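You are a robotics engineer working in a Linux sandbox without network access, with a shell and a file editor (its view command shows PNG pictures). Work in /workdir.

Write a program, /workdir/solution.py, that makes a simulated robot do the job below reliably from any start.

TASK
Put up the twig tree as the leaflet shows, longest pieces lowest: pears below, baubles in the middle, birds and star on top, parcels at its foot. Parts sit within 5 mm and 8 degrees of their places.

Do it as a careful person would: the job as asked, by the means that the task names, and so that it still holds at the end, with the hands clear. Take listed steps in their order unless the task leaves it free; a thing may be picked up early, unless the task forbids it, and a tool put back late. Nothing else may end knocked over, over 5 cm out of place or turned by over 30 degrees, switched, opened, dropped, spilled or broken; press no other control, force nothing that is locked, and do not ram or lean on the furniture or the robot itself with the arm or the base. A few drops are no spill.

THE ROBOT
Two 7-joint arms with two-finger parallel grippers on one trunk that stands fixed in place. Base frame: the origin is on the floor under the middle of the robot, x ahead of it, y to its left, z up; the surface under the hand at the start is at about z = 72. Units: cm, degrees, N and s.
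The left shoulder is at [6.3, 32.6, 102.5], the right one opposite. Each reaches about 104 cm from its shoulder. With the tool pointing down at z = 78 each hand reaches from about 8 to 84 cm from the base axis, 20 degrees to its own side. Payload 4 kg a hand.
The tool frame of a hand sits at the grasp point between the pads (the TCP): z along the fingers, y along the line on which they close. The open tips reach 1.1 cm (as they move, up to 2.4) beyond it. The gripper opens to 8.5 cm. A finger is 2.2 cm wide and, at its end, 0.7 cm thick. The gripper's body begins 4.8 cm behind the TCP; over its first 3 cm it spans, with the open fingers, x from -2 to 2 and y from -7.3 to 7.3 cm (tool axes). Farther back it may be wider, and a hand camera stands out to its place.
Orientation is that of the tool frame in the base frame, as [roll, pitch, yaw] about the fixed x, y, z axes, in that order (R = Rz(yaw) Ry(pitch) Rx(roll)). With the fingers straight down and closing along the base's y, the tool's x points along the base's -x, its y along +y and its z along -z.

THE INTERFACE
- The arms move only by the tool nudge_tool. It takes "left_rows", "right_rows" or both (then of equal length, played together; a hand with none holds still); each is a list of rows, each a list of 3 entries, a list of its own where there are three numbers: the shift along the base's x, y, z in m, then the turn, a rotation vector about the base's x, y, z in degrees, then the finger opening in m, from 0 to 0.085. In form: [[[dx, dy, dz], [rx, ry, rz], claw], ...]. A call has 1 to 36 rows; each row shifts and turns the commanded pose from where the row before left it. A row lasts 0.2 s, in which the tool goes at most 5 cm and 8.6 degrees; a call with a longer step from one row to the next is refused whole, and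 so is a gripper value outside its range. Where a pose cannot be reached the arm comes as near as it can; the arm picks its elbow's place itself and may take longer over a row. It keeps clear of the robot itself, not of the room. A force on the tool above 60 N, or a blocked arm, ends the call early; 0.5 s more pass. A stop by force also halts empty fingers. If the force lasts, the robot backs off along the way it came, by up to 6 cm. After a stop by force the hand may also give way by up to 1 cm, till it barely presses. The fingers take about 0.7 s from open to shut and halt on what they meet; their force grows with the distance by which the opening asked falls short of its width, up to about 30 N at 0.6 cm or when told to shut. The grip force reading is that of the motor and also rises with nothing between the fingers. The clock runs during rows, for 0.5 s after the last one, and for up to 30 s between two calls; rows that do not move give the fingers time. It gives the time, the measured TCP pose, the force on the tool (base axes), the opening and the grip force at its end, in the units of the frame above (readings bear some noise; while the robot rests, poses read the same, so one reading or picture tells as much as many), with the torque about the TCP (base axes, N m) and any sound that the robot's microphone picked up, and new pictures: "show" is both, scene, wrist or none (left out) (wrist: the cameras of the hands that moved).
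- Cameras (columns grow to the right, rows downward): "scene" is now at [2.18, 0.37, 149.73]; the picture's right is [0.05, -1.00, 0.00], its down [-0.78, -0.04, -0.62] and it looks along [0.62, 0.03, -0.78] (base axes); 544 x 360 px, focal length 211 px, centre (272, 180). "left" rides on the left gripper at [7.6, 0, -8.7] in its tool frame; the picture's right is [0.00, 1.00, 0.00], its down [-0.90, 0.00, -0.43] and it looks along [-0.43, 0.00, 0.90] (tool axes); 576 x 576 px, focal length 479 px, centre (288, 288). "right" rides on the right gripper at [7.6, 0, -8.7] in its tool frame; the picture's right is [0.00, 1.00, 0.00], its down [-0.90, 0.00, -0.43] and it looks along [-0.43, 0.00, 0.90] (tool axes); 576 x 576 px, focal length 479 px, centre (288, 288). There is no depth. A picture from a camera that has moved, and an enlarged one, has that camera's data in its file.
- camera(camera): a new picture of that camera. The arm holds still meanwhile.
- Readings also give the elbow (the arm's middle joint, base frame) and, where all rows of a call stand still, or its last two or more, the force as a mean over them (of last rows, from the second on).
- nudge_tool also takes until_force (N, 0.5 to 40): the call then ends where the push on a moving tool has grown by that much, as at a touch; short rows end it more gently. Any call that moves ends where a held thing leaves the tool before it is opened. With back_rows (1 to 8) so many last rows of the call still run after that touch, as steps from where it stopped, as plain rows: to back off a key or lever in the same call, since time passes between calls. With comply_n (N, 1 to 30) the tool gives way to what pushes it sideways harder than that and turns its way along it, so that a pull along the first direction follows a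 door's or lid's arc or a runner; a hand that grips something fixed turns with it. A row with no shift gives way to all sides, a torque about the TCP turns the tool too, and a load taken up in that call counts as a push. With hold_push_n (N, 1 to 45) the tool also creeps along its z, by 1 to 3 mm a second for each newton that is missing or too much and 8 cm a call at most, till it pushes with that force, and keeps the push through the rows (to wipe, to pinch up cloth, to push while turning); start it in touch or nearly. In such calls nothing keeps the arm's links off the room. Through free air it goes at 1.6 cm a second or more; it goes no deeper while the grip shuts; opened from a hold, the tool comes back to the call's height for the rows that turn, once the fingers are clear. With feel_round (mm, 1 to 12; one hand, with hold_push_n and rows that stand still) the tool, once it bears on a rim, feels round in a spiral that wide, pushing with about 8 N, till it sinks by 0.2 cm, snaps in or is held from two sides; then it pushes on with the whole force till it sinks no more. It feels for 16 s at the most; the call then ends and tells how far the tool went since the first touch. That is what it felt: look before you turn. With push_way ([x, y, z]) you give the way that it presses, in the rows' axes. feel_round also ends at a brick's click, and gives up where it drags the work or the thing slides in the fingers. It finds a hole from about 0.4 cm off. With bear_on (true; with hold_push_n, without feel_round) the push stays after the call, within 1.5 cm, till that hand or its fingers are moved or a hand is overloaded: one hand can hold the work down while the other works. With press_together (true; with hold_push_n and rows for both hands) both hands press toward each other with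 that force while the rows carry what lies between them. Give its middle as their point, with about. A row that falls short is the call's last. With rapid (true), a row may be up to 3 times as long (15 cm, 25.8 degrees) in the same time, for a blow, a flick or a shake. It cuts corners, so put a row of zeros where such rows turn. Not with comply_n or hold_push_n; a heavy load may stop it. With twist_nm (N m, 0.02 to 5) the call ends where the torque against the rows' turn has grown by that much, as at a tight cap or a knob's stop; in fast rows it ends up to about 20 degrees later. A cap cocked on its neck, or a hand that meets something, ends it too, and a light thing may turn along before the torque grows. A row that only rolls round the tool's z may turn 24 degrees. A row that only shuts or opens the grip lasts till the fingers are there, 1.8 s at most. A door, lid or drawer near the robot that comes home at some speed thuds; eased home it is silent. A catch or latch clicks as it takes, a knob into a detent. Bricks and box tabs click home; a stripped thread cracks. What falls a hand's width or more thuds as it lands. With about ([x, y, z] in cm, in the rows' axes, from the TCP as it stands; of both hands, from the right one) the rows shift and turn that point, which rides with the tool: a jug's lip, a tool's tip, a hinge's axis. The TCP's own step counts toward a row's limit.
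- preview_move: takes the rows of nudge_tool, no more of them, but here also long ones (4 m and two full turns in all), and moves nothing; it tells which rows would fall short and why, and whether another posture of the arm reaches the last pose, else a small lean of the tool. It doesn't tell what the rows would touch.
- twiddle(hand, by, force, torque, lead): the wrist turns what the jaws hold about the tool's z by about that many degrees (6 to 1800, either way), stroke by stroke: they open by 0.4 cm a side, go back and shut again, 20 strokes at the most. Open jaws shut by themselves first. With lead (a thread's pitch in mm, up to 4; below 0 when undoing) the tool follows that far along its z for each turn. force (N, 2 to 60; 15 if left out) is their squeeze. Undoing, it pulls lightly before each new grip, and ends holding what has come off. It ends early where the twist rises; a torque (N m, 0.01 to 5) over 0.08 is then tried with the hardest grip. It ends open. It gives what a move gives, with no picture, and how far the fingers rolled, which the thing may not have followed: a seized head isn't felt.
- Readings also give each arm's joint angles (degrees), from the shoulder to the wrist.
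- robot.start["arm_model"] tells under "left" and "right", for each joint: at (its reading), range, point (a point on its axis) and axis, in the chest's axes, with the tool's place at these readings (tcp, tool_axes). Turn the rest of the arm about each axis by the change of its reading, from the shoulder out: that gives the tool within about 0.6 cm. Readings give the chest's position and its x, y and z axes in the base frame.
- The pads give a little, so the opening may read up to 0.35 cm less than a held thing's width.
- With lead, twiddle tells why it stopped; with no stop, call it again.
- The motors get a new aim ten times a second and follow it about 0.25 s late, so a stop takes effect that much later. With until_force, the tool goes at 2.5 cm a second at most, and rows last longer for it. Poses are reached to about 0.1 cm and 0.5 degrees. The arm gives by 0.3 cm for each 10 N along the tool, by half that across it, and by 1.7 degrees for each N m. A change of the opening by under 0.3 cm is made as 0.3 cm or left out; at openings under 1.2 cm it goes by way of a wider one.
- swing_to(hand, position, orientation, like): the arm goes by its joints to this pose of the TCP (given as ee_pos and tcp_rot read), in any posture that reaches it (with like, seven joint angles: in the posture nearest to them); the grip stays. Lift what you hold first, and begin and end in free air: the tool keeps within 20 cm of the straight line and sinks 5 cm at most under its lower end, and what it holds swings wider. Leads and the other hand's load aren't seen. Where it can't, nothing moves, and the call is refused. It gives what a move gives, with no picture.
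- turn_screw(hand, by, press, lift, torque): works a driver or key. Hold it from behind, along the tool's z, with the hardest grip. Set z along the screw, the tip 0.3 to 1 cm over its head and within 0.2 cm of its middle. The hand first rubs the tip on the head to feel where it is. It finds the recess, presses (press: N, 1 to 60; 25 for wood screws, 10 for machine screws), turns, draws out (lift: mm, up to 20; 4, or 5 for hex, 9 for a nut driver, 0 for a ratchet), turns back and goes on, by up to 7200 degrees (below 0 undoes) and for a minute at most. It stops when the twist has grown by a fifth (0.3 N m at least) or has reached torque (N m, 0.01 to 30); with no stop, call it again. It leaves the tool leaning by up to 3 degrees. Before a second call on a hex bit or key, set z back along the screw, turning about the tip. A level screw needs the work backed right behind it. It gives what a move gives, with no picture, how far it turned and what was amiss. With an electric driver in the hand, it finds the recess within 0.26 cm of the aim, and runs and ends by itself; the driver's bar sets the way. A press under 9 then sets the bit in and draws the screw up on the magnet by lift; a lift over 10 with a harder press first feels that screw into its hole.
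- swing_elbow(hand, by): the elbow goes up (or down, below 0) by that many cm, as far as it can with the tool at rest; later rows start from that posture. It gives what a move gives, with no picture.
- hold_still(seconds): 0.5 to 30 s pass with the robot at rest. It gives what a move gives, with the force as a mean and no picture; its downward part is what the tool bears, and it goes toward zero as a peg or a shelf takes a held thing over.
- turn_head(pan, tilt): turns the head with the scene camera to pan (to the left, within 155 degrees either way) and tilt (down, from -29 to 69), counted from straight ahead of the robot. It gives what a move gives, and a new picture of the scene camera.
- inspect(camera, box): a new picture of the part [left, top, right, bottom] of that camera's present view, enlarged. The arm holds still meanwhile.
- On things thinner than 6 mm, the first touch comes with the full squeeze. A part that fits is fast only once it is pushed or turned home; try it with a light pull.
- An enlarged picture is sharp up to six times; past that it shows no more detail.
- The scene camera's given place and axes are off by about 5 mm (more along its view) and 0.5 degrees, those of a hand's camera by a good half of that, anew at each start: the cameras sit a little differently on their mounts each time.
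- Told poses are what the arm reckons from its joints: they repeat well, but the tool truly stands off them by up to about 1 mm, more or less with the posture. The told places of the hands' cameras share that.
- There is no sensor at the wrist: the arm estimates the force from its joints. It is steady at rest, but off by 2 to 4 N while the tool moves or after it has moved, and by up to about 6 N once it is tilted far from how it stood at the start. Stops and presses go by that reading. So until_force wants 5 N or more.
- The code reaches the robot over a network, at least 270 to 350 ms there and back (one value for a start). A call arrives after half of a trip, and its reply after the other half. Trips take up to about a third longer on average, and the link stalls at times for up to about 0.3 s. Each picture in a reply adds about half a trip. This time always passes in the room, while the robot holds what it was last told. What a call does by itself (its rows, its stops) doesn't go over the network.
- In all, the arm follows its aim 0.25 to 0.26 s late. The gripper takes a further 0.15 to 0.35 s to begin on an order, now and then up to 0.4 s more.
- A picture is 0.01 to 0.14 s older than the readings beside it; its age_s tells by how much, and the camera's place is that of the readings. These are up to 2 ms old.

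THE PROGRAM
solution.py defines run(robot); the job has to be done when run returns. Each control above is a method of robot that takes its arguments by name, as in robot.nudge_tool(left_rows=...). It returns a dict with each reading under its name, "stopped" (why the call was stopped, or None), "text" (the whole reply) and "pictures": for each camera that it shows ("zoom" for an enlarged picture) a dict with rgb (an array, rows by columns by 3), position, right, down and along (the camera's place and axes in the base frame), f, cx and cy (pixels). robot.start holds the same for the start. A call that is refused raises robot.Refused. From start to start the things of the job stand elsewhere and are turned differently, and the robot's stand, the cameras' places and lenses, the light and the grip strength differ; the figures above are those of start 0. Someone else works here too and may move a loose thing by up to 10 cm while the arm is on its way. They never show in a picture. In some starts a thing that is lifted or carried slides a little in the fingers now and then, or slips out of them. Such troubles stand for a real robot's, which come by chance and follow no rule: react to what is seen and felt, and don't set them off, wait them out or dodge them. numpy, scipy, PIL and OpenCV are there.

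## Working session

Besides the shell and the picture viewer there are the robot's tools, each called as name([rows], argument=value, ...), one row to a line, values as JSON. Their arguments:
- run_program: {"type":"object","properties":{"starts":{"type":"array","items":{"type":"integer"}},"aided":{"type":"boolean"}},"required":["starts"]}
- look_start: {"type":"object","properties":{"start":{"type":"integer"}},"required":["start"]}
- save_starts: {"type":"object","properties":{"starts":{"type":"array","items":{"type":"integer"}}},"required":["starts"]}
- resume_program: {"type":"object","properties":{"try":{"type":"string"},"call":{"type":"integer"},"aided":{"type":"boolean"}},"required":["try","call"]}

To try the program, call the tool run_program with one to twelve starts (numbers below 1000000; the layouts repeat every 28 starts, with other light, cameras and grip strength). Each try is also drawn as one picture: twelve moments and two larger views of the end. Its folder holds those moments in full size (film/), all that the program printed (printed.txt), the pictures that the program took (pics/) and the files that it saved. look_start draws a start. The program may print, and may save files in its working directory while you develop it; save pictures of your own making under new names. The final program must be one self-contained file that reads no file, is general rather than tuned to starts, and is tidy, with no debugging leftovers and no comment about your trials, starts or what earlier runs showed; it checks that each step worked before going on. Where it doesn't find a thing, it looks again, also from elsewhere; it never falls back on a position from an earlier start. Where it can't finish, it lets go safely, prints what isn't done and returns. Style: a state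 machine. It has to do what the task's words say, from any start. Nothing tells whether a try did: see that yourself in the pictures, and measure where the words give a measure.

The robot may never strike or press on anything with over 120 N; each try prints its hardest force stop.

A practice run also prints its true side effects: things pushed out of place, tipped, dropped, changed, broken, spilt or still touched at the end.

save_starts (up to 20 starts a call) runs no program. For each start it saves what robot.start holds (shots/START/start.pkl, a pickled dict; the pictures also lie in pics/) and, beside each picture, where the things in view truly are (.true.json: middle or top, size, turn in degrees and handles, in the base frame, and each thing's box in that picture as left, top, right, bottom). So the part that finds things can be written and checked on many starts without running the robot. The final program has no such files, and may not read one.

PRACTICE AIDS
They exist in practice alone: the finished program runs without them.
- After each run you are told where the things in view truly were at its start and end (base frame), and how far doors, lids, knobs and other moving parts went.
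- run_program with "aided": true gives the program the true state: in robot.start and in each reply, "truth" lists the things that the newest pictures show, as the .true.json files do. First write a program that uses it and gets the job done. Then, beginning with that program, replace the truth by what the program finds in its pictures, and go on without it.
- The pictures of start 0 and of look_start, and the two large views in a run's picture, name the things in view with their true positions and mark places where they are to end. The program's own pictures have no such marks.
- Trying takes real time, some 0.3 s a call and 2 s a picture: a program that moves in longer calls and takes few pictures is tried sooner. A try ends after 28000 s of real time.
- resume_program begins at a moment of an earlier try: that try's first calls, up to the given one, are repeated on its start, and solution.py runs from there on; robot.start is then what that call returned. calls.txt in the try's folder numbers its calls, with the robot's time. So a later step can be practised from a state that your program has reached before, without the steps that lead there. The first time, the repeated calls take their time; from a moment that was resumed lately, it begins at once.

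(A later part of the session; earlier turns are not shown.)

```bash
cd /workdir; cat src/i_work.py
```

```text
# ---------------------------------------------------------------------------
# What the two arms can do: move about, look, take, hand over, seat and put down.
# ---------------------------------------------------------------------------

GUARD = 12.0


class Astray(Trouble):
    """A thing is not where it was thought to be."""

    def __init__(self, thing):
        super().__init__(f"the {thing.kind.name} is not where it was")
        self.thing = thing


def must(stopped):
    if stopped:
        raise Trouble(f"a move was stopped: {stopped}")


class Worker:
    """The two arms at work in the scene."""

    def __init__(self, robot):
        self.arms = left, right = [Arm(robot, "left"), Arm(robot, "right")]
        left.other, right.other = right, left
        self.scene = Scene()
        self.planner = Planner(self.scene, self.arms)
        self.aim = None

    # Moving.

    def route(self, arm, goal, then=(), tries=None):
        """A way to the goal, if the other arm leaves the hand room there and at the pose that follows.
        Ways are planned for the usual posture, so an arm that has fallen into another is first swung home."""
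        if not arm.usual:
            self.swing_home(arm)
        other = Clutter(arm.other.clouds(), free=True)
        if min(other.hand_room(arm, tool) for tool in [goal, *then[:1]]) < 1.5:
            return None
        return Router(arm, goal, self.scene.clutter(more=arm.other.clouds())).route(then, tries)

    def drive(self, arm, route):
        """Goes along a route, with a rest at each corner. The elbow is swung where a leg asks for it."""
        path = []
        for posture, leg in route:
            if path and (posture is not None or not leg):
                must(arm.play(path))
                DEV.log("drive", arm.name, len(path), gap(arm.tool, path[-1]), arm.joints, round(arm.swivel(arm.joints)))  #D
                off, askew = gap(arm.tool, path[-1])
                if off > 0.8 or askew > 3:
                    raise Trouble(f"the {arm.name} arm fell short of its aim")
                path = []
            if posture is not None:
                arm.set_elbow(posture)
            path += path[-1:] + leg

    def travel(self, arm, goal, then=(), make_way=True):
        """Takes the hand to a pose. If there is no way, the other arm and then this one go home first."""
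        self.aim = arm, goal
        for parked in [None] + [arm.other] * make_way + [arm]:
            if parked:
                self.park(parked)
            route = self.route(arm, goal, then, tries=22 if make_way and not parked else None)
            if route:
                return self.drive(arm, route)
        raise Trouble(f"the {arm.name} arm finds no way")

    def park(self, arm):
        """Takes the arm to its home, in its usual posture."""
        if gap(arm.tool, arm.home)[0] < 1 and abs(arm.swivel(arm.joints) - SWIVEL) < 20:
            return
        route = self.route(arm, arm.home)
        if route:
            self.drive(arm, route)
        else:
            self.swing_home(arm)

    def swing_home(self, arm):
        """Takes the hand up and toward its home by the clearest way, without turning it, and swings the rest."""
        def way(by):
            first = shifted(arm.tool, by)
            above = shifted(first, max(107 - first[2, 3], 0) * EZ)
            aside = shifted(above, 0.5 * (arm.home - above)[:3, 3] * [1, 1, 0])
            return glide(arm.tool, first, 2) + glide(first, above, 2) + glide(above, aside, 2)

        DEV.log("swing home", arm.name, arm.joints)  #D
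        clutter = self.scene.clutter(more=arm.other.clouds())
        ways = map(way, [0 * EZ, -7 * arm.tool[:3, 2], *(10 * directions(24)[:12])])
        path = min(ways, key=lambda path: sum((AMPLE - clutter.hand_room(arm, tool)) ** 4 for tool in path))
        must(arm.play(path, until_force=25))
        arm.swing(shifted(arm.home, 8 * EZ))
        must(arm.slide(arm.home, 4))

    def back_off(self, arm):
        """Draws the hand back or up, whichever is clearer."""
        def room(way):
            return round(min(clutter.hand_room(arm, tool) for tool in glide(arm.tool, way, 1.2)), 1)

        clutter = self.scene.clutter(more=arm.other.clouds())
        ways = [shifted(arm.tool, LIFT * EZ), backed(arm.tool, LIFT)][::1 if arm.load else -1]
        arm.slide(max(ways, key=room), 1.0, until_force=25)

    # Looking.

    def view_from(self, arm, points, distances, azimuths, elevations, across=()):
        """Takes the hand's camera to where it sees these points, from one of these sides (the first are preferred),
        looking across the sight lines from some other eyes if it can. Tells whether it got there."""
        sides = list(itertools.product(distances, azimuths, elevations))
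        eyes = [points.mean(0) + distance * bearing(azimuth, elevation) for distance, azimuth, elevation in sides]
        costs = np.array([0.05 * abs(distance - distances[0]) + 0.04 * abs(elevation - elevations[0])
                          for distance, _, elevation in sides])
        for eye in across:
            costs += 3 * (unit(eyes - points.mean(0)) @ unit(eye - points.mean(0))) ** 2
        for tool in itertools.islice(self.planner.viewpoints(arm, points, eyes, costs), 0, 40, 3):
            route = self.route(arm, tool, tries=22)
            if route:
                self.aim = arm, tool
                self.drive(arm, route)
                return True
        return False

    def views_around(self, centre, distance=28, elevations=(65, 50, 80, 35), radius=np.inf):
        """Pictures of a place from four sides, by the empty hands that get there; enlarged to show this radius."""
        views, points = [], centre + min(radius / 14, 1) * np.vstack([square(3, 0), square(7, 0)])
        for side in (135, 45, -45, -135):
            azimuths = side + np.arange(-30, 31, 15)
            for arm in sorted(self.arms, key=lambda arm: -arm.side * (centre[1] + 0.15 * side)):
                if not arm.load and self.view_from(arm, points, (distance, distance + 7), azimuths, elevations):
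                    views.append(arm.picture(centre, radius))
                    break
        return views

    def survey_views(self, round_):
        """Pictures of the whole table, each round from other places."""
        views, nudge = [], np.array([(0, 0, 0), (5, -7, -3), (-3, 5, 2)][round_ % 3])
        for arm in self.arms:
            self.park(arm.other)
            for k, x in enumerate((36, 48, 60, 70)):
                for y in (46, 28, 10)[::-1 if k % 2 else 1]:
                    lean = turn(EY * -(15 if x + nudge[0] > 62 else 0))
                    stations = (pose(nudge * [1, arm.side, 1] + (x, y * arm.side, z), lean @ DOWN) for z in (100, 107))
                    clutter = self.scene.clutter()
                    routes = (self.route(arm, s, tries=12) for s in stations if clutter.hand_room(arm, s) > 2)
                    route = next(filter(None, routes), None)
                    if route:
                        self.drive(arm, route)
                        views.append(arm.picture())
        return views

    def confirm(self, thing, views, slack=None):
        """Fits a resting thing anew. Tells whether it is there, or None if the views show too little of it."""
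        slack = slack or ((0.4, 0.4, 0.06, 0.3, 0.3, 8) if thing.upright else (0.4, 0.4, 0.08, 4, 4, 8))
        body = Body(*thing.solid, best_views(views, *thing.solid, 4), slack)
        locate([body], self.scene.solids([thing]))
        if body.seen < GLIMPSE:
            return None
        if body.score > CONFIRMED:
            thing.pose = thing.kind.like(body.pose, thing.pose)
        return body.score > CONFIRMED

    def examine(self, part):
        """Finds which way up a small part lies, from enlarged pictures."""
        views = self.views_around(part.centre, 25, (30, 40, 50, 62, 76), 3.2)
        found = find_turn(part, views, self.scene.solids([part]))
        DEV.log("EXAMINE", part.kind.name, len(views), round(found.merit, 2), found.upright, found.pose[2, :3], part.pose[2, :3], found.centre - part.centre)  #D
        if len(views) > 1 and found.merit > CONFIRMED:
            part.pose, part.upright = found.pose, found.upright
            part.settle()

    def take_stock(self, views, low, high, top=82, least=LIKELY):
        """Checks what is known to lie in a part of the table against new pictures, and looks there for the rest."""
        scene = self.scene
        low, high = np.maximum(low, scene.table[0]), np.minimum(high, scene.table[1])
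        for thing in [scene.base] * bool(scene.base) + [t for t in scene.things if t.kind in RACKS] + scene.loose:
            if table_margin((low, high), thing.centre) > 0 and self.confirm(thing, views) is False:
                self.find_again(thing, views, low - 10 * thing.kind.flat, high + 10 * thing.kind.flat)
        for wanted, bottom, top in (([BASE] + RACKS, 73, 77.5), ([LEAFLET], 73, 80), (PARTS, 72.15, top)):
            wanted = self.missing(wanted)
            if wanted:
                found = search(views, (*low, bottom), (*high, top), scene.table, wanted, scene.things)
                DEV.log("found", [(t.kind.name, round(t.merit, 2), t.pose[:3, 3]) for t in found], "of", len(wanted))  #D
                scene.add([thing for thing in found if thing.merit > least])

    def find_again(self, thing, views, low, high):
        """Forgets a part that is gone from its place; the base or a rack is followed to its new place."""
        scene = self.scene
        if not thing.kind.flat:
            return scene.things.remove(thing)
        riders = scene.tree if thing is scene.base else [thing]
        known = [other for other in scene.things if other.kind.flat and other not in riders]
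        for found in search(views, (*low, 73), (*high, 77.5), scene.table, [thing.kind], known):
            motion = found.pose @ inv(thing.pose)
            for rider in riders:
                rider.pose = motion @ rider.pose

    def missing(self, kinds):
        kinds = list(kinds)
        for thing in self.scene.things + [arm.load for arm in self.arms if arm.load]:
            if thing.kind in kinds:
                kinds.remove(thing.kind)
        return kinds

    def base_views(self, arm, base):
        """Pictures of the base from the robot's side of it, in ways that differ widely."""
        self.park(arm.other)
        points, views = apply(base.pose, ring(7, 2, 6)), []
        for swing, elevation in ((-65, 40), (-30, 72), (0, 38), (45, 52), (0, 84)):
            azimuths = 180 + arm.side * swing + np.array([0, -12, 12])
            if self.view_from(arm, points, (27, 33), azimuths, np.minimum(elevation + np.array([0, 8, -6, 16]), 88)):
                views.append(arm.picture())
        return views

    def calibrate(self, views):
        """Finds the table and the base in these views, and adjusts both hands so that they see the base alike."""
        table = table_outline(views)
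        base = next(iter(search(views, (*table[0], 73), (*table[1], 77.5), table, [BASE], [])), None)
        if not base:
            raise Trouble("the base is not to be seen")
        places = [arm.sight_base(base, self.base_views(arm, base)) for arm in self.arms]
        if gap(*places)[0] > 0.8:
            raise Trouble("the base has moved")
        middle = np.r_[np.mean(places, axis=0)[:2, 3], TABLE]
        for arm, place in zip(self.arms, places):
            arm.offset = middle - place[:3, 3]
            arm.tool = shifted(arm.tool, arm.offset)
        DEV.log("offsets", [arm.offset for arm in self.arms], [yaw_of(p) for p in places])  #D
        for view in views:
            view.pose = view.hand.corrected(view.told)
        base.pose = yawed(yaw_of(places[0]), middle)
        self.scene.table = table
        self.scene.add([base])

    def held_body(self, arm, views):
        """What the arm holds, ready to be fitted: the pads fix it across, but it may slide and turn along them."""
        if not arm.holds_on():
            raise Trouble(f"the {arm.load.kind.name} has slipped out")
        across, askew = (0.04, 0.6) if arm.hold.flush else (0.08, 5.0)
        return Body(arm.load.kind.shape, arm.tool @ inv(arm.hold.squared()), views,
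                    (0.25, across, 0.25, askew, 6, askew), arm.tool[:3, :3], arm.hold.spot)

    @staticmethod
    def bearer_body(step, views):
        """The part that a step's part goes on, ready to be fitted. The joints below it leave it some play."""
        bearer, joint = step.parent.part, step.offset[:3, 3]
        slack = (0.25, 0.25, 0.1, 0.4, 0.4, 2) if bearer.kind is BASE else (0.3, 0.3, 0.15, 1, 1, 3)
        return Body(bearer.kind.shape, levelled(bearer.pose, joint), views, slack, pivot=joint)

    def measure(self, arm, views, step=None):
        """Finds how a part sits in the arm's hand and, for a step, where its place is. Tells whether it is seen."""
        bodies = [self.held_body(arm, views)] + ([self.bearer_body(step, views)] if step else [])
        locate(bodies, self.scene.solids([step and step.parent.part]), [view for view in views if view.hand is not arm])
        if step and bodies[1].score > DOUBTFUL:
            step.parent.part.pose = bodies[1].pose
        elif step and bodies[1].seen > 2 * GLIMPSE:
            raise Astray(step.parent.part)
        if bodies[0].score > DOUBTFUL:
            arm.hold = arm.hold.found_at(inv(arm.load.kind.like(bodies[0].pose, bodies[0].first)) @ arm.tool)
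        return bodies[0].score > DOUBTFUL

    # Handling.

    @staticmethod
    def close_in(arm, grasp):
        """Brings the open fingers in along their length."""
        near = backed(grasp, 4)
        must(arm.play(glide(arm.tool, near, 1) + glide(near, grasp, 0.5), until_force=GUARD))

    @staticmethod
    def close_on(arm, thing, hold):
        """Shuts the fingers, and checks by their opening that they have the thing."""
        arm.grip(0)
        DEV.log("grip", arm.name, thing.kind.name, hold.width, arm.width, arm.force)  #D
        if not max(hold.width - 0.5, 0.2) < arm.width < hold.width + 0.5:
            arm.grip(hold.gape)
            raise Trouble(f"the fingers missed the {thing.kind.name}")
        arm.load, arm.hold = thing, hold

    def let_go(self, arm, back=STANDOFF):
        """Opens the fingers and draws them back."""
        arm.grip(arm.hold.gape)
        arm.load = None
        must(arm.slide(backed(arm.tool, back), 1.5))

    def take(self, pick):
        """Looks at a thing from near by and grips it. Does nothing, and tells so, if it lies otherwise than planned."""
        _, arm, thing, hold = pick
        planned = thing.pose @ hold.tool
        arm.opening = hold.gape
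        self.travel(arm, backed(planned, STANDOFF), [planned, shifted(planned, LIFT * EZ)])
        if not self.confirm(thing, [arm.picture(thing.centre, thing.kind.shape.radius + 2)]):
            raise Astray(thing)
        grasp = lifted_clear(thing.pose @ hold.tool, hold.width, hold.gape, TABLE + 0.12)
        if gap(grasp, planned)[0] > 0.5 or gap(grasp, planned)[1] > 6:
            return False
        self.close_in(arm, grasp)
        self.close_on(arm, thing, hold.found_at(inv(thing.pose) @ grasp))
        return True

    def lift(self, arm):
        self.scene.things.remove(arm.load)
        first = shifted(arm.tool, 2 * EZ)
        must(arm.play(glide(arm.tool, first, 0.5) + glide(first, shifted(arm.tool, LIFT * EZ), 1.3)))

    def draw_base(self, arm, site):
        """Takes most of the weight off the held base, draws it to the site and lets go."""
        base, start = self.scene.base, arm.tool
        end = shifted(start, (site - base.pose[:3, 3]) * [1, 1, 0])
        up, over = shifted(start, 0.7 * EZ), shifted(end, 0.7 * EZ)
        arm.play(glide(start, up, 0.3) + glide(up, over, 0.8) + glide(over, end, 0.3) + [end] * 2)
        self.scene.move_tree(pose((arm.tool - start)[:3, 3] * [1, 1, 0]))
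        self.let_go(arm, STANDOFF + 3)
        if not self.confirm(base, [arm.picture()], (0.6, 0.6, 0.06, 0.2, 0.2, 8)):
            raise Astray(base)

    def hand_over(self, giver, exchange):
        taker, thing, taken = giver.other, giver.load, exchange.taken
        shape, meeting = thing.kind.shape, exchange.place @ giver.hold.tool
        self.travel(giver, meeting, [backed(meeting, STANDOFF)])
        self.measure(giver, [giver.picture()])
        taker.opening = taken.gape
        planned = giver.load_pose @ taken.tool
        self.travel(taker, backed(planned, STANDOFF), make_way=False)
        views = [taker.picture(apply(giver.load_pose, shape.centre), shape.radius + 1.5), giver.picture()]
        body = Body(shape, giver.load_pose, views, (0.25, 0.25, 0.25, 5, 5, 5), pivot=giver.hold.spot)
        locate([body], self.scene.solids(), views[1:])
        if body.score < DOUBTFUL or not giver.holds_on():
            raise Trouble(f"the {thing.kind.name} is not held as it should be")
        place = thing.kind.like(body.pose, body.first)
        giver.hold = giver.hold.found_at(inv(place) @ views[1].pose @ inv(CAMERA @ giver.mount))
        grasp = place @ taken.tool
        giving_hand = Clutter([(apply(place @ giver.hold.tool, gripper(giver.width).skin(0.6)), 0.0)], free=True)
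        if min(giving_hand.room(gripper(taken.gape), backed(grasp, by)) for by in (0, 2, 4)) < 0.1:
            raise Trouble(f"the {thing.kind.name} has moved too close to the fingers that hold it")
        self.close_in(taker, grasp)
        self.close_on(taker, thing, taken)
        self.let_go(giver)

    def watch(self, arm, step, earlier):
        """Takes the other hand to where it sees the joint from the side, and otherwise than in the earlier views.
        Tells whether it could."""
        joint = apply(step.place, (0, 0, 0.3))
        points = np.vstack([joint + ring(1.0, 0.3, 6), joint + ring(1.0, step.depth + 0.6, 6)])
        eyes = [(arm.tool @ CAMERA)[:3, 3]] + [view.eye for view in earlier]
        return self.view_from(arm.other, points, (26, 32, 21), range(0, 360, 15), (18, 28, 38, 48), eyes)

    @staticmethod
    def side_views(arm, step, watched):
        middle = apply(step.place, step.kind.shape.centre * [0.6, 0, 0.5])
        return [arm.other.picture(middle, 0.6 * step.kind.shape.radius + 2.5)] if watched else []

    def joint_views(self, arm, step, watched):
        return [arm.picture()] + self.side_views(arm, step, watched)

    def line_up(self, arm, step, watched, earlier):
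        """Moves the held part till it is seen to hover right over its joint."""
        for _ in range(5):
            if not self.measure(arm, self.joint_views(arm, step, watched) + earlier, step):
                raise Trouble(f"the {step.kind.name} is not held as it should be")
            if self.scene.clutter().room(gripper(arm.hold.gape), step.place @ arm.hold.tool, table=False) < -0.05:
                raise Trouble(f"the {step.kind.name} has slid so that the fingers would not fit in")
            off, askew = gap(arm.load_pose, step.hover)
            DEV.log("hover", show(inv(step.hover) @ arm.load_pose))  #D
            if off < 0.25 and askew < 2.5:
                return
            must(arm.slide(step.hover @ arm.hold.tool, 0.5))
            earlier = []
        raise Trouble(f"the {step.kind.name} cannot be lined up")

    def seat(self, arm, step):
        """Lines the held part up over its place by sight, pushes it home and lets go. Returns views of the result."""
        part, watched, seat = arm.load, False, step.place @ arm.hold.tool
        self.travel(arm, shifted(seat, LIFT * EZ), [seat])
        self.measure(arm, [arm.picture()], step)
        for misses in range(3):
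            must(arm.slide(step.hover @ arm.hold.tool, 0.5, until_force=GUARD))
            earlier = self.side_views(arm, step, watched)
            watched = self.watch(arm, step, earlier) or watched
            self.line_up(arm, step, watched, earlier)
            if self.push_home(arm, step, feel=misses > 0):
                seen = self.measure(arm, self.joint_views(arm, step, watched), step)
                if seen and gap(arm.load_pose, step.place)[0] < 0.25:
                    break
            must(arm.slide(shifted(arm.tool, (step.hover - arm.load_pose)[2, 3] * EZ), 0.4))
        else:
            raise Trouble(f"the {part.kind.name} does not go in")
        part.pose, part.upright = arm.load_pose, True
        self.scene.things.append(part)
        self.let_go(arm, 5)
        return self.joint_views(arm, step, watched)

    @staticmethod
    def push_home(arm, step, feel):
        """Lowers the held part into its joint; on the rim it may feel round for the hole. Tells whether it went in."""
        seat = step.place @ arm.hold.tool
        start = shifted(seat, (step.depth + 0.4) * EZ)
        stopped = arm.play([start] * 2 + glide(start, shifted(seat, -0.08 * EZ), 0.2), until_force=8)
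        DEV.log("push", stopped, show(inv(step.place) @ arm.load_pose), arm.force)  #D
        if stopped and feel and step.kind not in ORNAMENTS and arm.tool[2, 3] - seat[2, 3] > 0.15:
            arm.play([arm.tool] * 2, hold_push_n=8, feel_round=4, push_way=[0, 0, -1])
            DEV.log("feel", show(inv(step.place) @ arm.load_pose), arm.force, DEV.reply["text"][:300])  #D
        return arm.tool[2, 3] - seat[2, 3] < 0.2

    def sits_right(self, part, step, views):
        """Fits a part, and the one that bears it, to the pictures. Tells whether it sits in its place."""
        bodies = [Body(*part.solid, views, (0.25, 0.25, 0.2, 3, 3, 3), pivot=(0, 0, 0)), self.bearer_body(step, views)]
        locate(bodies, self.scene.solids([part, step.parent.part]), views[1:])
        for thing, body in zip((part, step.parent.part), bodies):
            if body.score > DOUBTFUL:
                thing.pose = thing.kind.like(body.pose, thing.pose)
        DEV.log("SITS", part.kind.name, show(inv(step.place) @ part.kind.like(part.pose, step.place)))  #D
        return bodies[0].score > DOUBTFUL and step.takes(part.pose)

    def still_sits(self, step, views):
        """Whether a step's part is seen in its place; None if the views show too little of it."""
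        step.part.pose = step.kind.like(step.place, step.part.pose)
        there = self.confirm(step.part, views, (0.25, 0.25, 0.2, 2, 2, 3))
        DEV.log("INSPECT", step.kind.name, there, show(inv(step.place) @ step.kind.like(step.part.pose, step.place)))  #D
        return there and step.takes(step.part.pose)

    def sight_tree(self, views):
        """Finds where the tree now stands, and lets the views give way a little till they agree about it."""
        scene, base, before = self.scene, self.scene.base, self.scene.base.pose
        if self.confirm(base, views, (0.3, 0.3, 0.1, 0.3, 0.3, 3)) is False:
            self.find_again(base, views, before[:2, 3] - 22, before[:2, 3] + 22)
        else:
            motion, base.pose = base.pose @ inv(before), before
            scene.move_tree(motion)
        fit([Body(*part.solid, views, FIXED) for part in scene.tree], (0.4, 0.2, 0.1),
            loose=[([view], VIEW_SLACK) for view in views], count=60)

    def inspect_tree(self):
        """Looks at the tree from all round, and once more from other sides if anything seems amiss.
        What no longer sits in its place is looked for, and counts as loose again."""
        scene = self.scene
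        top = max(part.centre[2] for part in scene.tree) + 4
        middle = np.r_[scene.base.pose[:2, 3], (TABLE + top) / 2]
        views, doubted = [], [step for step in scene.steps[1:] if step.part]
        for distance, elevations in ((33, (35, 45, 25, 55)), (28, (60, 50, 70))):
            latest = self.views_around(middle, distance, elevations)
            views += latest
            self.sight_tree(latest)
            doubted = [step for step in doubted if self.still_sits(step, latest) is False]
            if not doubted:
                break
        for step in scene.steps[::-1]:
            borne = [above for above in scene.steps if above.part and above.parent is step]
            step.sound = step not in doubted or any(above.sound for above in borne)
            if not step.sound and not borne:
                step.part = None
        self.take_stock(views, middle[:2] - 16, middle[:2] + 16, top + 2)

    def put_down(self, arm, site):
        self.measure(arm, [arm.picture()])
        hold, place = self.planner.resting_place(arm, site)
        thing, tool = arm.load, place @ hold.tool
        self.travel(arm, shifted(tool, LIFT * EZ), [tool])
        arm.slide(shifted(tool, -0.1 * EZ), 0.5, until_force=6)
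        if not arm.holds_on():
            raise Trouble(f"the {thing.kind.name} has slipped out")
        thing.pose, thing.upright = place, place[2, 2] > 0.99
        self.scene.add([thing])
        self.let_go(arm)
        if not self.confirm(thing, [arm.picture(thing.centre, thing.kind.shape.radius + 2)]):
            raise Astray(thing)
```

```bash
cd /workdir; cat src/h_plan.py; sed -n 1,60p src/b_kit.py
```

```text
# ---------------------------------------------------------------------------
# Choosing holds, meeting places, viewpoints and free spots. Costs are in no unit; inf means "not possible".
# ---------------------------------------------------------------------------

STANDOFF, LIFT, BASE_RADIUS = 7.0, 4.5, 8.2


def ranked(costs, surcharge, limit=6000):
    """Yields (cost, index), the cheapest first. The slow surcharge is worked out only where it may matter."""
    waiting = []
    for k in np.argsort(costs)[:min(limit, np.isfinite(costs).sum())]:
        while waiting and waiting[0][0] <= costs[k]:
            yield heapq.heappop(waiting)
        total = costs[k] + surcharge(k)
        if np.isfinite(total):
            heapq.heappush(waiting, (total, k))
    yield from sorted(waiting)


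def shortfall(room, least, plenty, weight):
    """The cost of having less than plenty of room."""
    return np.where(room < least, np.inf, weight * np.maximum(plenty - room, 0) / (plenty - least))


def poise(arm, tools):
    """The cost of the arm's posture at these poses and a little way back from them."""
    ease = np.minimum(arm.ease(tools), arm.ease(backed(tools, STANDOFF)))
    tilt = np.degrees(np.arccos(np.clip(-tools[..., 2, 2], -1, 1)))
    across = arm.side * backed(tools, WRIST_TO_TCP / 2)[..., 1, 3]
    return shortfall(ease, 1, 18, 2.0) + (tilt / 50) ** 2 + shortfall(across, -42, -12, 1.5)


def arm_crowding(arm, tools, clutter):
    return shortfall(min(clutter.arm_room(arm.spine(tool)) for tool in tools), 1.5, 4, 1.0)


class Berths:
    """How an arm can have its hand on a thing in a given place, by each of some holds."""

    def __init__(self, arm, kind, place, holds, clutter, dislike):
        self.arm, self.kind, self.place, self.holds, self.clutter, self._best = arm, kind, place, holds, clutter, {}
        self.tools = place @ kind.twins @ np.array([hold.tool for hold in holds])[:, None]
        self.costs = np.zeros(self.tools.shape[:2])
        sizes = np.array([(hold.width, hold.gape) for hold in holds])
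        spots = (place @ kind.twins @ np.array([(*hold.spot, 1) for hold in holds])[:, None, :, None])[..., :3, 0]
        for size in np.unique(sizes, axis=0):
            group = (sizes == size).all(1)
            self.tools[group] = lifted_clear(self.tools[group], *size, TABLE + 0.15)
            self.costs[group] = shortfall(cover(self.tools[group], spots[group], size[0]), 0.12, 0.6, 2.0)
        possible = np.isfinite(self.costs)
        self.costs[possible] += poise(arm, self.tools[possible]) + dislike(arm, self.tools[possible])
        self.bounds = self.costs.min(1)

    def crowding(self, tool, hold):
        cost, hand = 0.0, gripper(hold.gape)
        for passed, weight in ((tool, 0.8), (backed(tool, 1), 1.0), (backed(tool, 3), 0.5),
                               (shifted(tool, LIFT / 2 * EZ), 0.5), (shifted(tool, LIFT * EZ), 0.5),
                               (backed(tool, STANDOFF), 0.5)):
            cost += shortfall(self.clutter.room(hand, passed, table=False), 0.12, 0.8, weight)
            if np.isinf(cost):
                return cost
        return cost + arm_crowding(self.arm, [tool, backed(tool, STANDOFF)], self.clutter)

    def best(self, k):
        """The least cost for a hold, and the hold as it then is in the place's frame."""
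        if k not in self._best:
            options = ranked(self.costs[k], lambda twin: self.crowding(self.tools[k, twin], self.holds[k]))
            cost, twin = next(options, (np.inf, 0))
            hold = self.holds[k].seen_from(self.kind.twins[twin])
            self._best[k] = cost, hold._replace(tool=inv(self.place) @ self.tools[k, twin])
        return self._best[k]


def good_holds(*berths):
    """Yields (cost, index) of the holds that serve at all of these berths, the best first."""
    def surcharge(k):
        extra = 0.0
        for berth in berths:
            extra += berth.best(k)[0] - berth.bounds[k] if np.isfinite(extra) else 0
        return extra

    return ranked(sum(berth.bounds for berth in berths) + [hold.cost for hold in berths[0].holds], surcharge)


class Pick(NamedTuple):
    cost: float
    arm: Arm = None
    thing: Thing = None
    hold: Hold = None


class Exchange(NamedTuple):
    """A hand-over: the holds of the giver and of the taker, and the thing's pose as they meet."""

    cost: float
    given: Hold = None
    taken: Hold = None
    place: np.ndarray = None


NO_PICK = Pick(np.inf)


def cheapest(options):
    return min(options, key=lambda option: option.cost, default=NO_PICK)


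def off_line(points, a, b):
    """How far these points lie from the stretch between a and b, seen from above."""
    points, a, b = points[..., :2], a[:2], b[:2]
    along = np.clip((points - a) @ (b - a) / max((b - a) @ (b - a), 1e-9), 0, 1)
    return np.linalg.norm(points - a - along[..., None] * (b - a), axis=-1)


class Planner:
    """Weighs the ways to do things in a scene. It dislikes the hand poses that have led to trouble."""

    def __init__(self, scene, arms):
        self.scene, self.arms, self.failed = scene, arms, []

    def dislike(self, arm, tools):
        cost = np.zeros(tools.shape[:-2])
        for failed_arm, tool in self.failed:
            if failed_arm is arm:
                near = np.linalg.norm(tools[..., :3, 3] - tool[:3, 3], axis=-1) < 8
                cost += 1.5 * near * ((tools[..., :3, :3] * tool[:3, :3]).sum((-1, -2)) > 2.8)
        return cost

    def berths(self, arm, kind, place, holds, clutter):
        return Berths(arm, kind, place, holds, clutter, self.dislike)

    def picks(self, arm, thing, holds, clutter, *further):
        """Yields the ways to pick a thing up by holds that also serve at the further berths."""
        start = self.berths(arm, thing.kind, thing.pose, holds, clutter)
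        for cost, k in good_holds(start, *further):
            yield Pick(cost, arm, thing, start.best(k)[1])

    def best_pick(self, thing, holds, clutter):
        return cheapest(next(self.picks(arm, thing, holds, clutter), NO_PICK) for arm in self.arms if holds)

    def any_pick(self, thing, more=(), without=()):
        """The best way to pick a thing up, were `more` clouds there and the things `without` gone."""
        return self.best_pick(thing, self.scene.holds_for(thing), self.scene.clutter([thing, *without], more))

    def hemming(self, part):
        """The loose things near a part, the nearest first, that have to go before it can be picked up."""
        apart = {thing: cdist(thing.cloud[0], part.cloud[0]).min() for thing in self.scene.loose if thing is not part}
        near = sorted((thing for thing in apart if apart[thing] < 9), key=apart.get)
        groups = (near[:k + 1] for k in range(len(near)))
        return next((group for group in groups if np.isfinite(self.any_pick(part, without=group).cost)), [])

    def makeshift_pick(self, thing):
        """For a thing in a tight spot: the best of many holds that differ a little from the usual ones from above."""
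        ups = [(hold, thing.pose[2, :3] @ hold.tool[:3, :3]) for hold in self.scene.holds_for(thing)]
        usual = [hold for hold, up in ups if up[2] < -0.4 and abs(up[1]) < 0.5]
        rng = np.random.default_rng(len(self.failed))
        holds = [hold.varied(rng) for hold in itertools.islice(itertools.cycle(usual), 15000)]
        return self.best_pick(thing, holds, self.scene.clutter())

    def pick_for(self, thing, step, more=()):
        """The best way to pick a thing up for a step: to seat it with the same hand, or else to hand it over."""
        kind, clutter = thing.kind, self.scene.clutter([thing], more)
        seats = {arm: self.berths(arm, kind, step.place, kind.firm_holds, clutter) for arm in self.arms}
        options = [next(self.picks(arm, thing, kind.firm_holds, clutter, seats[arm]), NO_PICK) for arm in self.arms]
        for arm in self.arms:
            if cheapest(options).cost > 5:
                picks = itertools.islice(self.picks(arm, thing, self.scene.holds_for(thing), clutter), 60)
                found = self.exchange(arm, kind, [pick.hold._replace(cost=pick.cost) for pick in picks],
                                      seats[arm.other], clutter)
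                options.append(Pick(found.cost + 1, arm, thing, found.given))
        return cheapest(options)

    def berth(self, arm, place):
        """The cost of bringing what the arm holds to a place, and its hold as it then is in that place's frame."""
        return self.berths(arm, arm.load.kind, place, [arm.hold], self.scene.clutter()).best(0)

    def handing(self, arm, step):
        """The best way to hand what the arm holds to the other, for a step."""
        clutter = self.scene.clutter()
        seat = self.berths(arm.other, step.kind, step.place, step.kind.firm_holds, clutter)
        return self.exchange(arm, step.kind, [arm.hold._replace(cost=0)], seat, clutter)

    def exchange(self, giver, kind, givens, seat, clutter):
        """The best hand-over from one of the given holds to one that serves at the seat."""
        @functools.cache
        def giving_hand(k):
            skins = [gripper(givens[k].width + more).skin(0.6) for more in (0, 0.6)]
            return Clutter([(apply(givens[k].tool, skin), 0.0) for skin in skins], free=True)

        def closeness(index):
            k, taken = pairs[index]
            passed = [(taken.width, 0)] + [(taken.gape, by) for by in (0, 2, 4)]
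            rooms = (giving_hand(k).room(gripper(width), backed(taken.tool, by)) for width, by in passed)
            return shortfall(min(rooms), 0.17, 0.8, 1.5)

        takens = [seat.holds[k].seen_from(twin)._replace(cost=cost)
                  for cost, k in itertools.islice(good_holds(seat), 80 if givens else 0) for twin in kind.twins]
        pairs = [(k, taken) for k, given in enumerate(givens) for taken in takens
                 if given.tool[:3, 2] @ taken.tool[:3, 2] < 0.45]
        costs = np.array([givens[k].cost + taken.cost for k, taken in pairs])
        options = [Exchange(np.inf)]
        for cost, index in itertools.islice(ranked(costs, closeness, 500), 10):
            given, taken = givens[pairs[index][0]], pairs[index][1]
            extra, place = self.meeting(giver, given, taken, clutter)
            options.append(Exchange(cost + extra / 2, given, taken, place))
            if extra < 3:
                break
        return cheapest(options)

    def meeting(self, giver, given, taken, clutter):
        """The cost and the pose of the best place for a thing between two hands with these holds."""
        def crowding(k):
            spines = [arm.spine(tools[k]) for arm, tools, _ in hands]
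            cost = shortfall(cdist(*spines).min(), 16, 22, 1.0)
            for arm, tools, hold in hands:
                passed = [tools[k], backed(tools[k], STANDOFF)]
                cost += arm_crowding(arm, passed, clutter)
                cost += shortfall(min(clutter.room(gripper(hold.gape), tool) for tool in passed), 2.9, 3, 0)
            return cost

        spots = np.random.default_rng(0).uniform((36, -25, 86), (58, 25, 104), (6000, 3))
        giving = np.tile(np.eye(4), (len(spots), 1, 1))
        giving[:, :3, :3], giving[:, :3, 3] = all_turns(len(spots)), spots
        giving = giving[giving[:, 1, 2] * giver.side < 0]
        hands = [(giver, giving, given), (giver.other, giving @ inv(given.tool) @ taken.tool, taken)]
        costs = sum(poise(arm, tools) + self.dislike(arm, tools) for arm, tools, _ in hands)
        costs += 0.04 * (giving[:, 2, 3] - 86) + shortfall(hands[1][1][:, 1, 2] * giver.side, 0, 0.3, 0.5)
        cost, k = next(ranked(costs, crowding, 200), (np.inf, 0))
        return cost, giving[k] @ inv(given.tool)

    def viewpoints(self, arm, points, eyes, costs):
        """Yields the tool's poses that show these points, above the fingers, from one of the eyes; the best first."""
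        def surcharge(k):
            cost = shortfall(clutter.room(gripper(arm.width), tools[k]), 2.0, 3.0, 1.0)
            cost += arm_crowding(arm, [tools[k]], clutter)
            if np.isinf(cost):
                return cost
            return cost + shortfall(1 - hidden_from(cameras[k, :3, 3], points, solids).mean(), 0.3, 1.0, 4.0)

        clutter = self.scene.clutter(more=arm.other.clouds())
        aimed_at = [thing for thing in self.scene.things if np.linalg.norm(thing.centre - points.mean(0)) < 0.1]
        solids = self.scene.solids(aimed_at) + arm.other.masks()
        rolls = np.array([yawed(roll) @ pose(rot=turn(EX * -8)) for roll in range(0, 360, 30)])
        cameras = np.array([pose(eye, frame(points.mean(0) - eye, EZ + 0.01 * EX)) for eye in eyes])
        cameras = (cameras[:, None] @ rolls).reshape(-1, 4, 4)
        tools = cameras @ inv(CAMERA)
        costs = np.repeat(costs, len(rolls)) + shortfall(arm.ease(tools), 6, 25, 1.5) + self.dislike(arm, tools)
        costs += 0.01 * np.linalg.norm(tools[:, :3, 3] - arm.tool[:3, 3], axis=1)
        costs += 0.15 * (3 - (tools[:, :3, :3] * arm.tool[:3, :3]).sum((1, 2)))
        return (tools[k] for _, k in ranked(costs, surcharge, 500))

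    def in_the_way(self, site):
        """The things that the base would run into on its way to a site."""
        start = self.scene.base.pose[:3, 3]
        found = []
        for thing in self.scene.things:
            points = thing.cloud[0]
            passed, now = off_line(points, start, site), off_line(points, start, start)
            if thing not in self.scene.tree and ((passed < BASE_RADIUS + 1) & (passed < now - 0.1)).any():
                found.append(thing)
        return found

    def site(self, stuck):
        """Where to build: within easy reach of both arms, and with little to clear away. `stuck` parts must stay."""
        def clearing(k):
            things = self.in_the_way(sites[k])
            if any(thing.kind.flat or thing in stuck for thing in things):
                return np.inf
            near = [thing for thing in self.scene.things if thing not in things + self.scene.tree
                    and off_line(thing.cloud[0], sites[k], sites[k]).min() < BASE_RADIUS + 3]
            return len(things) + 0.4 * len(near)

        moves = np.array([(x, y, 0) for x in range(-26, 1, 2) for y in range(-16, 17, 2)], float)
        sites = self.scene.base.pose[:3, 3] + moves
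        reach = np.max([np.linalg.norm(sites[:, :2] - arm.shoulder[:2], axis=1) for arm in self.arms], axis=0)
        costs = 0.45 * np.maximum(reach - 62, 0) + moves.any(1) + 0.03 * np.linalg.norm(moves, axis=1)
        costs[moves.any(1) & (sites[:, 0] < 44)] = np.inf
        return sites[next(ranked(costs, clearing))[1]]

    def haul(self, site):
        """The best hold to draw the base to a site by. Far out, the arm bears its weight only with the hand slanted."""
        base, clutter = self.scene.base, self.scene.clutter(self.scene.tree)
        options = []
        for arm in self.arms:
            wrists = [apply(base.pose @ hold.tool, (0, 0, -WRIST_TO_TCP)) for hold in BASE.holds]
            strains = np.maximum(np.linalg.norm(wrists - arm.shoulder, axis=1) - 52, 0) / 6
            holds = [hold._replace(cost=hold.cost + strain) for hold, strain in zip(BASE.holds, strains)]
            way = [self.berths(arm, BASE, shifted(base.pose, share * (site - base.pose[:3, 3])), holds, clutter)
                   for share in (0.33, 0.67, 1.0)]
            options.append(next(self.picks(arm, base, holds, clutter, *way), NO_PICK))
        return cheapest(options)

    def free_spots(self, arm, site):
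        """Yields free spots on the table for what the arm holds, well apart; the handiest first."""
        scene, radius = self.scene, arm.load.kind.shape.radius
        spots = np.array([(x, y, TABLE) for x in range(34, 69, 2) for y in range(-50, 51, 2)], float)
        others = np.vstack([thing.cloud[0][::3, :2] for thing in scene.things])
        free = np.minimum(cdist(spots[:, :2], others).min(1), table_margin(scene.table, spots) - 4) - radius
        aside = off_line(spots, scene.base.pose[:3, 3], site) - BASE_RADIUS - radius
        costs = shortfall(free, 1.5, 5, 2.0) + shortfall(aside, 3, 10, 1.5)
        costs += shortfall(spots[:, 1] * arm.side, -30, 10, 1.3)
        costs += 0.08 * np.abs(spots[:, 0] - 46) + 0.01 * np.linalg.norm(spots - arm.load.centre, axis=1)
        while np.isfinite(costs.min()):
            spot = spots[costs.argmin()]
            yield spot
            costs[np.linalg.norm(spots - spot, axis=1) < 12] = np.inf

    def resting_place(self, arm, site):
        """The hold and the place on the table for what the arm holds, from where it will be easy to use:
        standing if it can, else lying steadily, else with the hand straight down."""
        def laid(rest, spot):
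            place = shifted(rest, -apply(rest, kind.shape.centre))
            return shifted(place, spot + (0.03 - apply(place, kind.shape.points)[:, 2].min()) * EZ)

        def later_cost(place):
            return min((self.pick_for(Thing(kind, place), step, to_come).cost for step in steps), default=0)

        kind = arm.load.kind
        steps = [step for step in self.scene.steps if step.kind is kind and not step.part]
        to_come = self.scene.clouds_to_come(steps[0].stage - 1) if steps else []
        standing, lying = [np.eye(4)] * (kind in SMALL), kind.rests + [arm.load.pose] * (not arm.load.upright)
        for rests in (standing, lying, [pose(rot=DOWN) @ inv(arm.hold.tool)]):
            best = (np.inf, None, None)
            for spot in itertools.islice(self.free_spots(arm, site), 4):
                places = [laid(yawed(yaw) @ rest, spot) for rest in rests for yaw in range(0, 360, 30)]
                options = sorted((self.berth(arm, place) + (place,) for place in places), key=lambda option: option[0])
                for cost, hold, place in options[:14]:
                    if np.isfinite(cost) and best[0] > 4:
                        total = cost / 3 + min(later_cost(place), 50)
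                        best = (total, hold, place) if total < best[0] else best
                if best[0] < 9:
                    break
            if best[1]:
                return best[1:]
        raise Trouble(f"there is no free place for the {kind.name}")
# ---------------------------------------------------------------------------
# The shapes of the kit and of the gripper. A part's origin is the face it is seated on, z is up.
# ---------------------------------------------------------------------------

TABLE, RACK_TOP = 72.0, 74.2
PLAIN, BARK, GOLD, WHITE, RED, BLUE, PURPLE, GREEN, WOOD, BLACK, STEEL, UNSEEN = range(12)
RECESSES = [(-4.8, -3.0), (0.0, -5.6), (4.8, -3.0)]


def peg(half, length):
    """A square peg with a chamfered end: its solid and its marks."""
    corners = square(half, 0.25 - length)
    solid = np.vstack([square(half, 0), corners, square(half - 0.11, -length)])
    return (solid, STEEL), [(c * [1, 1, 0], c, unit(c * [1, 1, 0])) for c in corners]


def base_shape():
    solids = [(lathe([(8.2, 0), (8.2, 1.4)], 48), PLAIN), (lathe([(8.1, 1.4), (8.1, 2.0)], 48), GREEN),
              (lathe([(2.1, 2.0), (2.4, 3.8)], 32), WHITE), (lathe([(2.6, 3.8), (2.6, 5.2)], 32), WHITE)]
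    marks = rim(ring(8.1, 2.0, 48)) + rim(ring(2.6, 5.2, 32)) + rim(square(0.52, 5.2))
    for x, y in RECESSES:
        solids.append((box((x - 1.2, y - 1.2, 1.4), (x + 1.2, y + 1.2, 1.9)), BLACK))
        marks += rim(square(1.27, 2.0, x, y))
    return Shape(solids, marks, blind=(4, 5, 6))


def rack_shape(half_length, half_width):
    top = np.array([[-1, -1, 1], [1, -1, 1], [1, 1, 1], [-1, 1, 1]]) * [half_length, half_width, RACK_TOP - TABLE]
    return Shape([(np.vstack([top, top * [1, 1, 0]]), WOOD)], rim(top))


def leaflet_shape():
    """The leaflet on its stand, its printed side toward -x, with the green plates of its lowest pictures."""
    face = np.array([[0, -21, 0.2], [0, 21, 0.2], [9, 21, 26.5], [9, -21, 26.5]])
    lean = turn(EY * 18.9)
    patches = (-15, 4.9, 1.9, 2.0), (-5, 2.4, 1.6, 0.5), (5, 2.0, 1.1, 0.4), (15, 2.0, 1.1, 0.4)
    plates = [(box((0, y - wide, up - high), (0.1, y + wide, up + high)) @ lean.T, GREEN)
              for y, up, wide, high in patches]
    stand = np.vstack([face, face * [-1, 1, 1] + 18.2 * EX])
    return Shape([(stand, PLAIN)] + plates, rim(face, -lean @ EX), blind=range(1, 5))


def trunk_shape(height):
    end = np.array([2.0 * EX + 0.96 * bearing(a) for a in range(-90, 91, 30)])
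    top = np.vstack([end, -end]) + height * EZ
    foot, creases = peg(0.5, 1.6)
    solids = [(np.vstack([top, top - 1.8 * EZ]), BARK), (lathe([(0.92, 0), (0.92, height - 1.8)], 12), BARK), foot]
    sockets = rim(square(0.52, height)) + rim(square(0.32, height, 2.0)) + rim(square(0.32, height, -2.0))
    return Shape(solids, rim(top) + sockets + creases)


def twig_bends(length):
    return np.array([[0, 0, 0.8], [0.39 * length, 0, 1.0], [0.8 * length, 0, 1.72], [length, 0, 2.7]])


def branch_shape(length):
    bends = twig_bends(length)
    foot, creases = peg(0.3, 1.8)
    solids = [(box((-0.7, -0.65, 0), (0.7, 0.65, 1.5), 0.2), BARK), foot,
              (lathe([(0.41, 2.6), (0.71, 3.3)], 16, length), GOLD),
```

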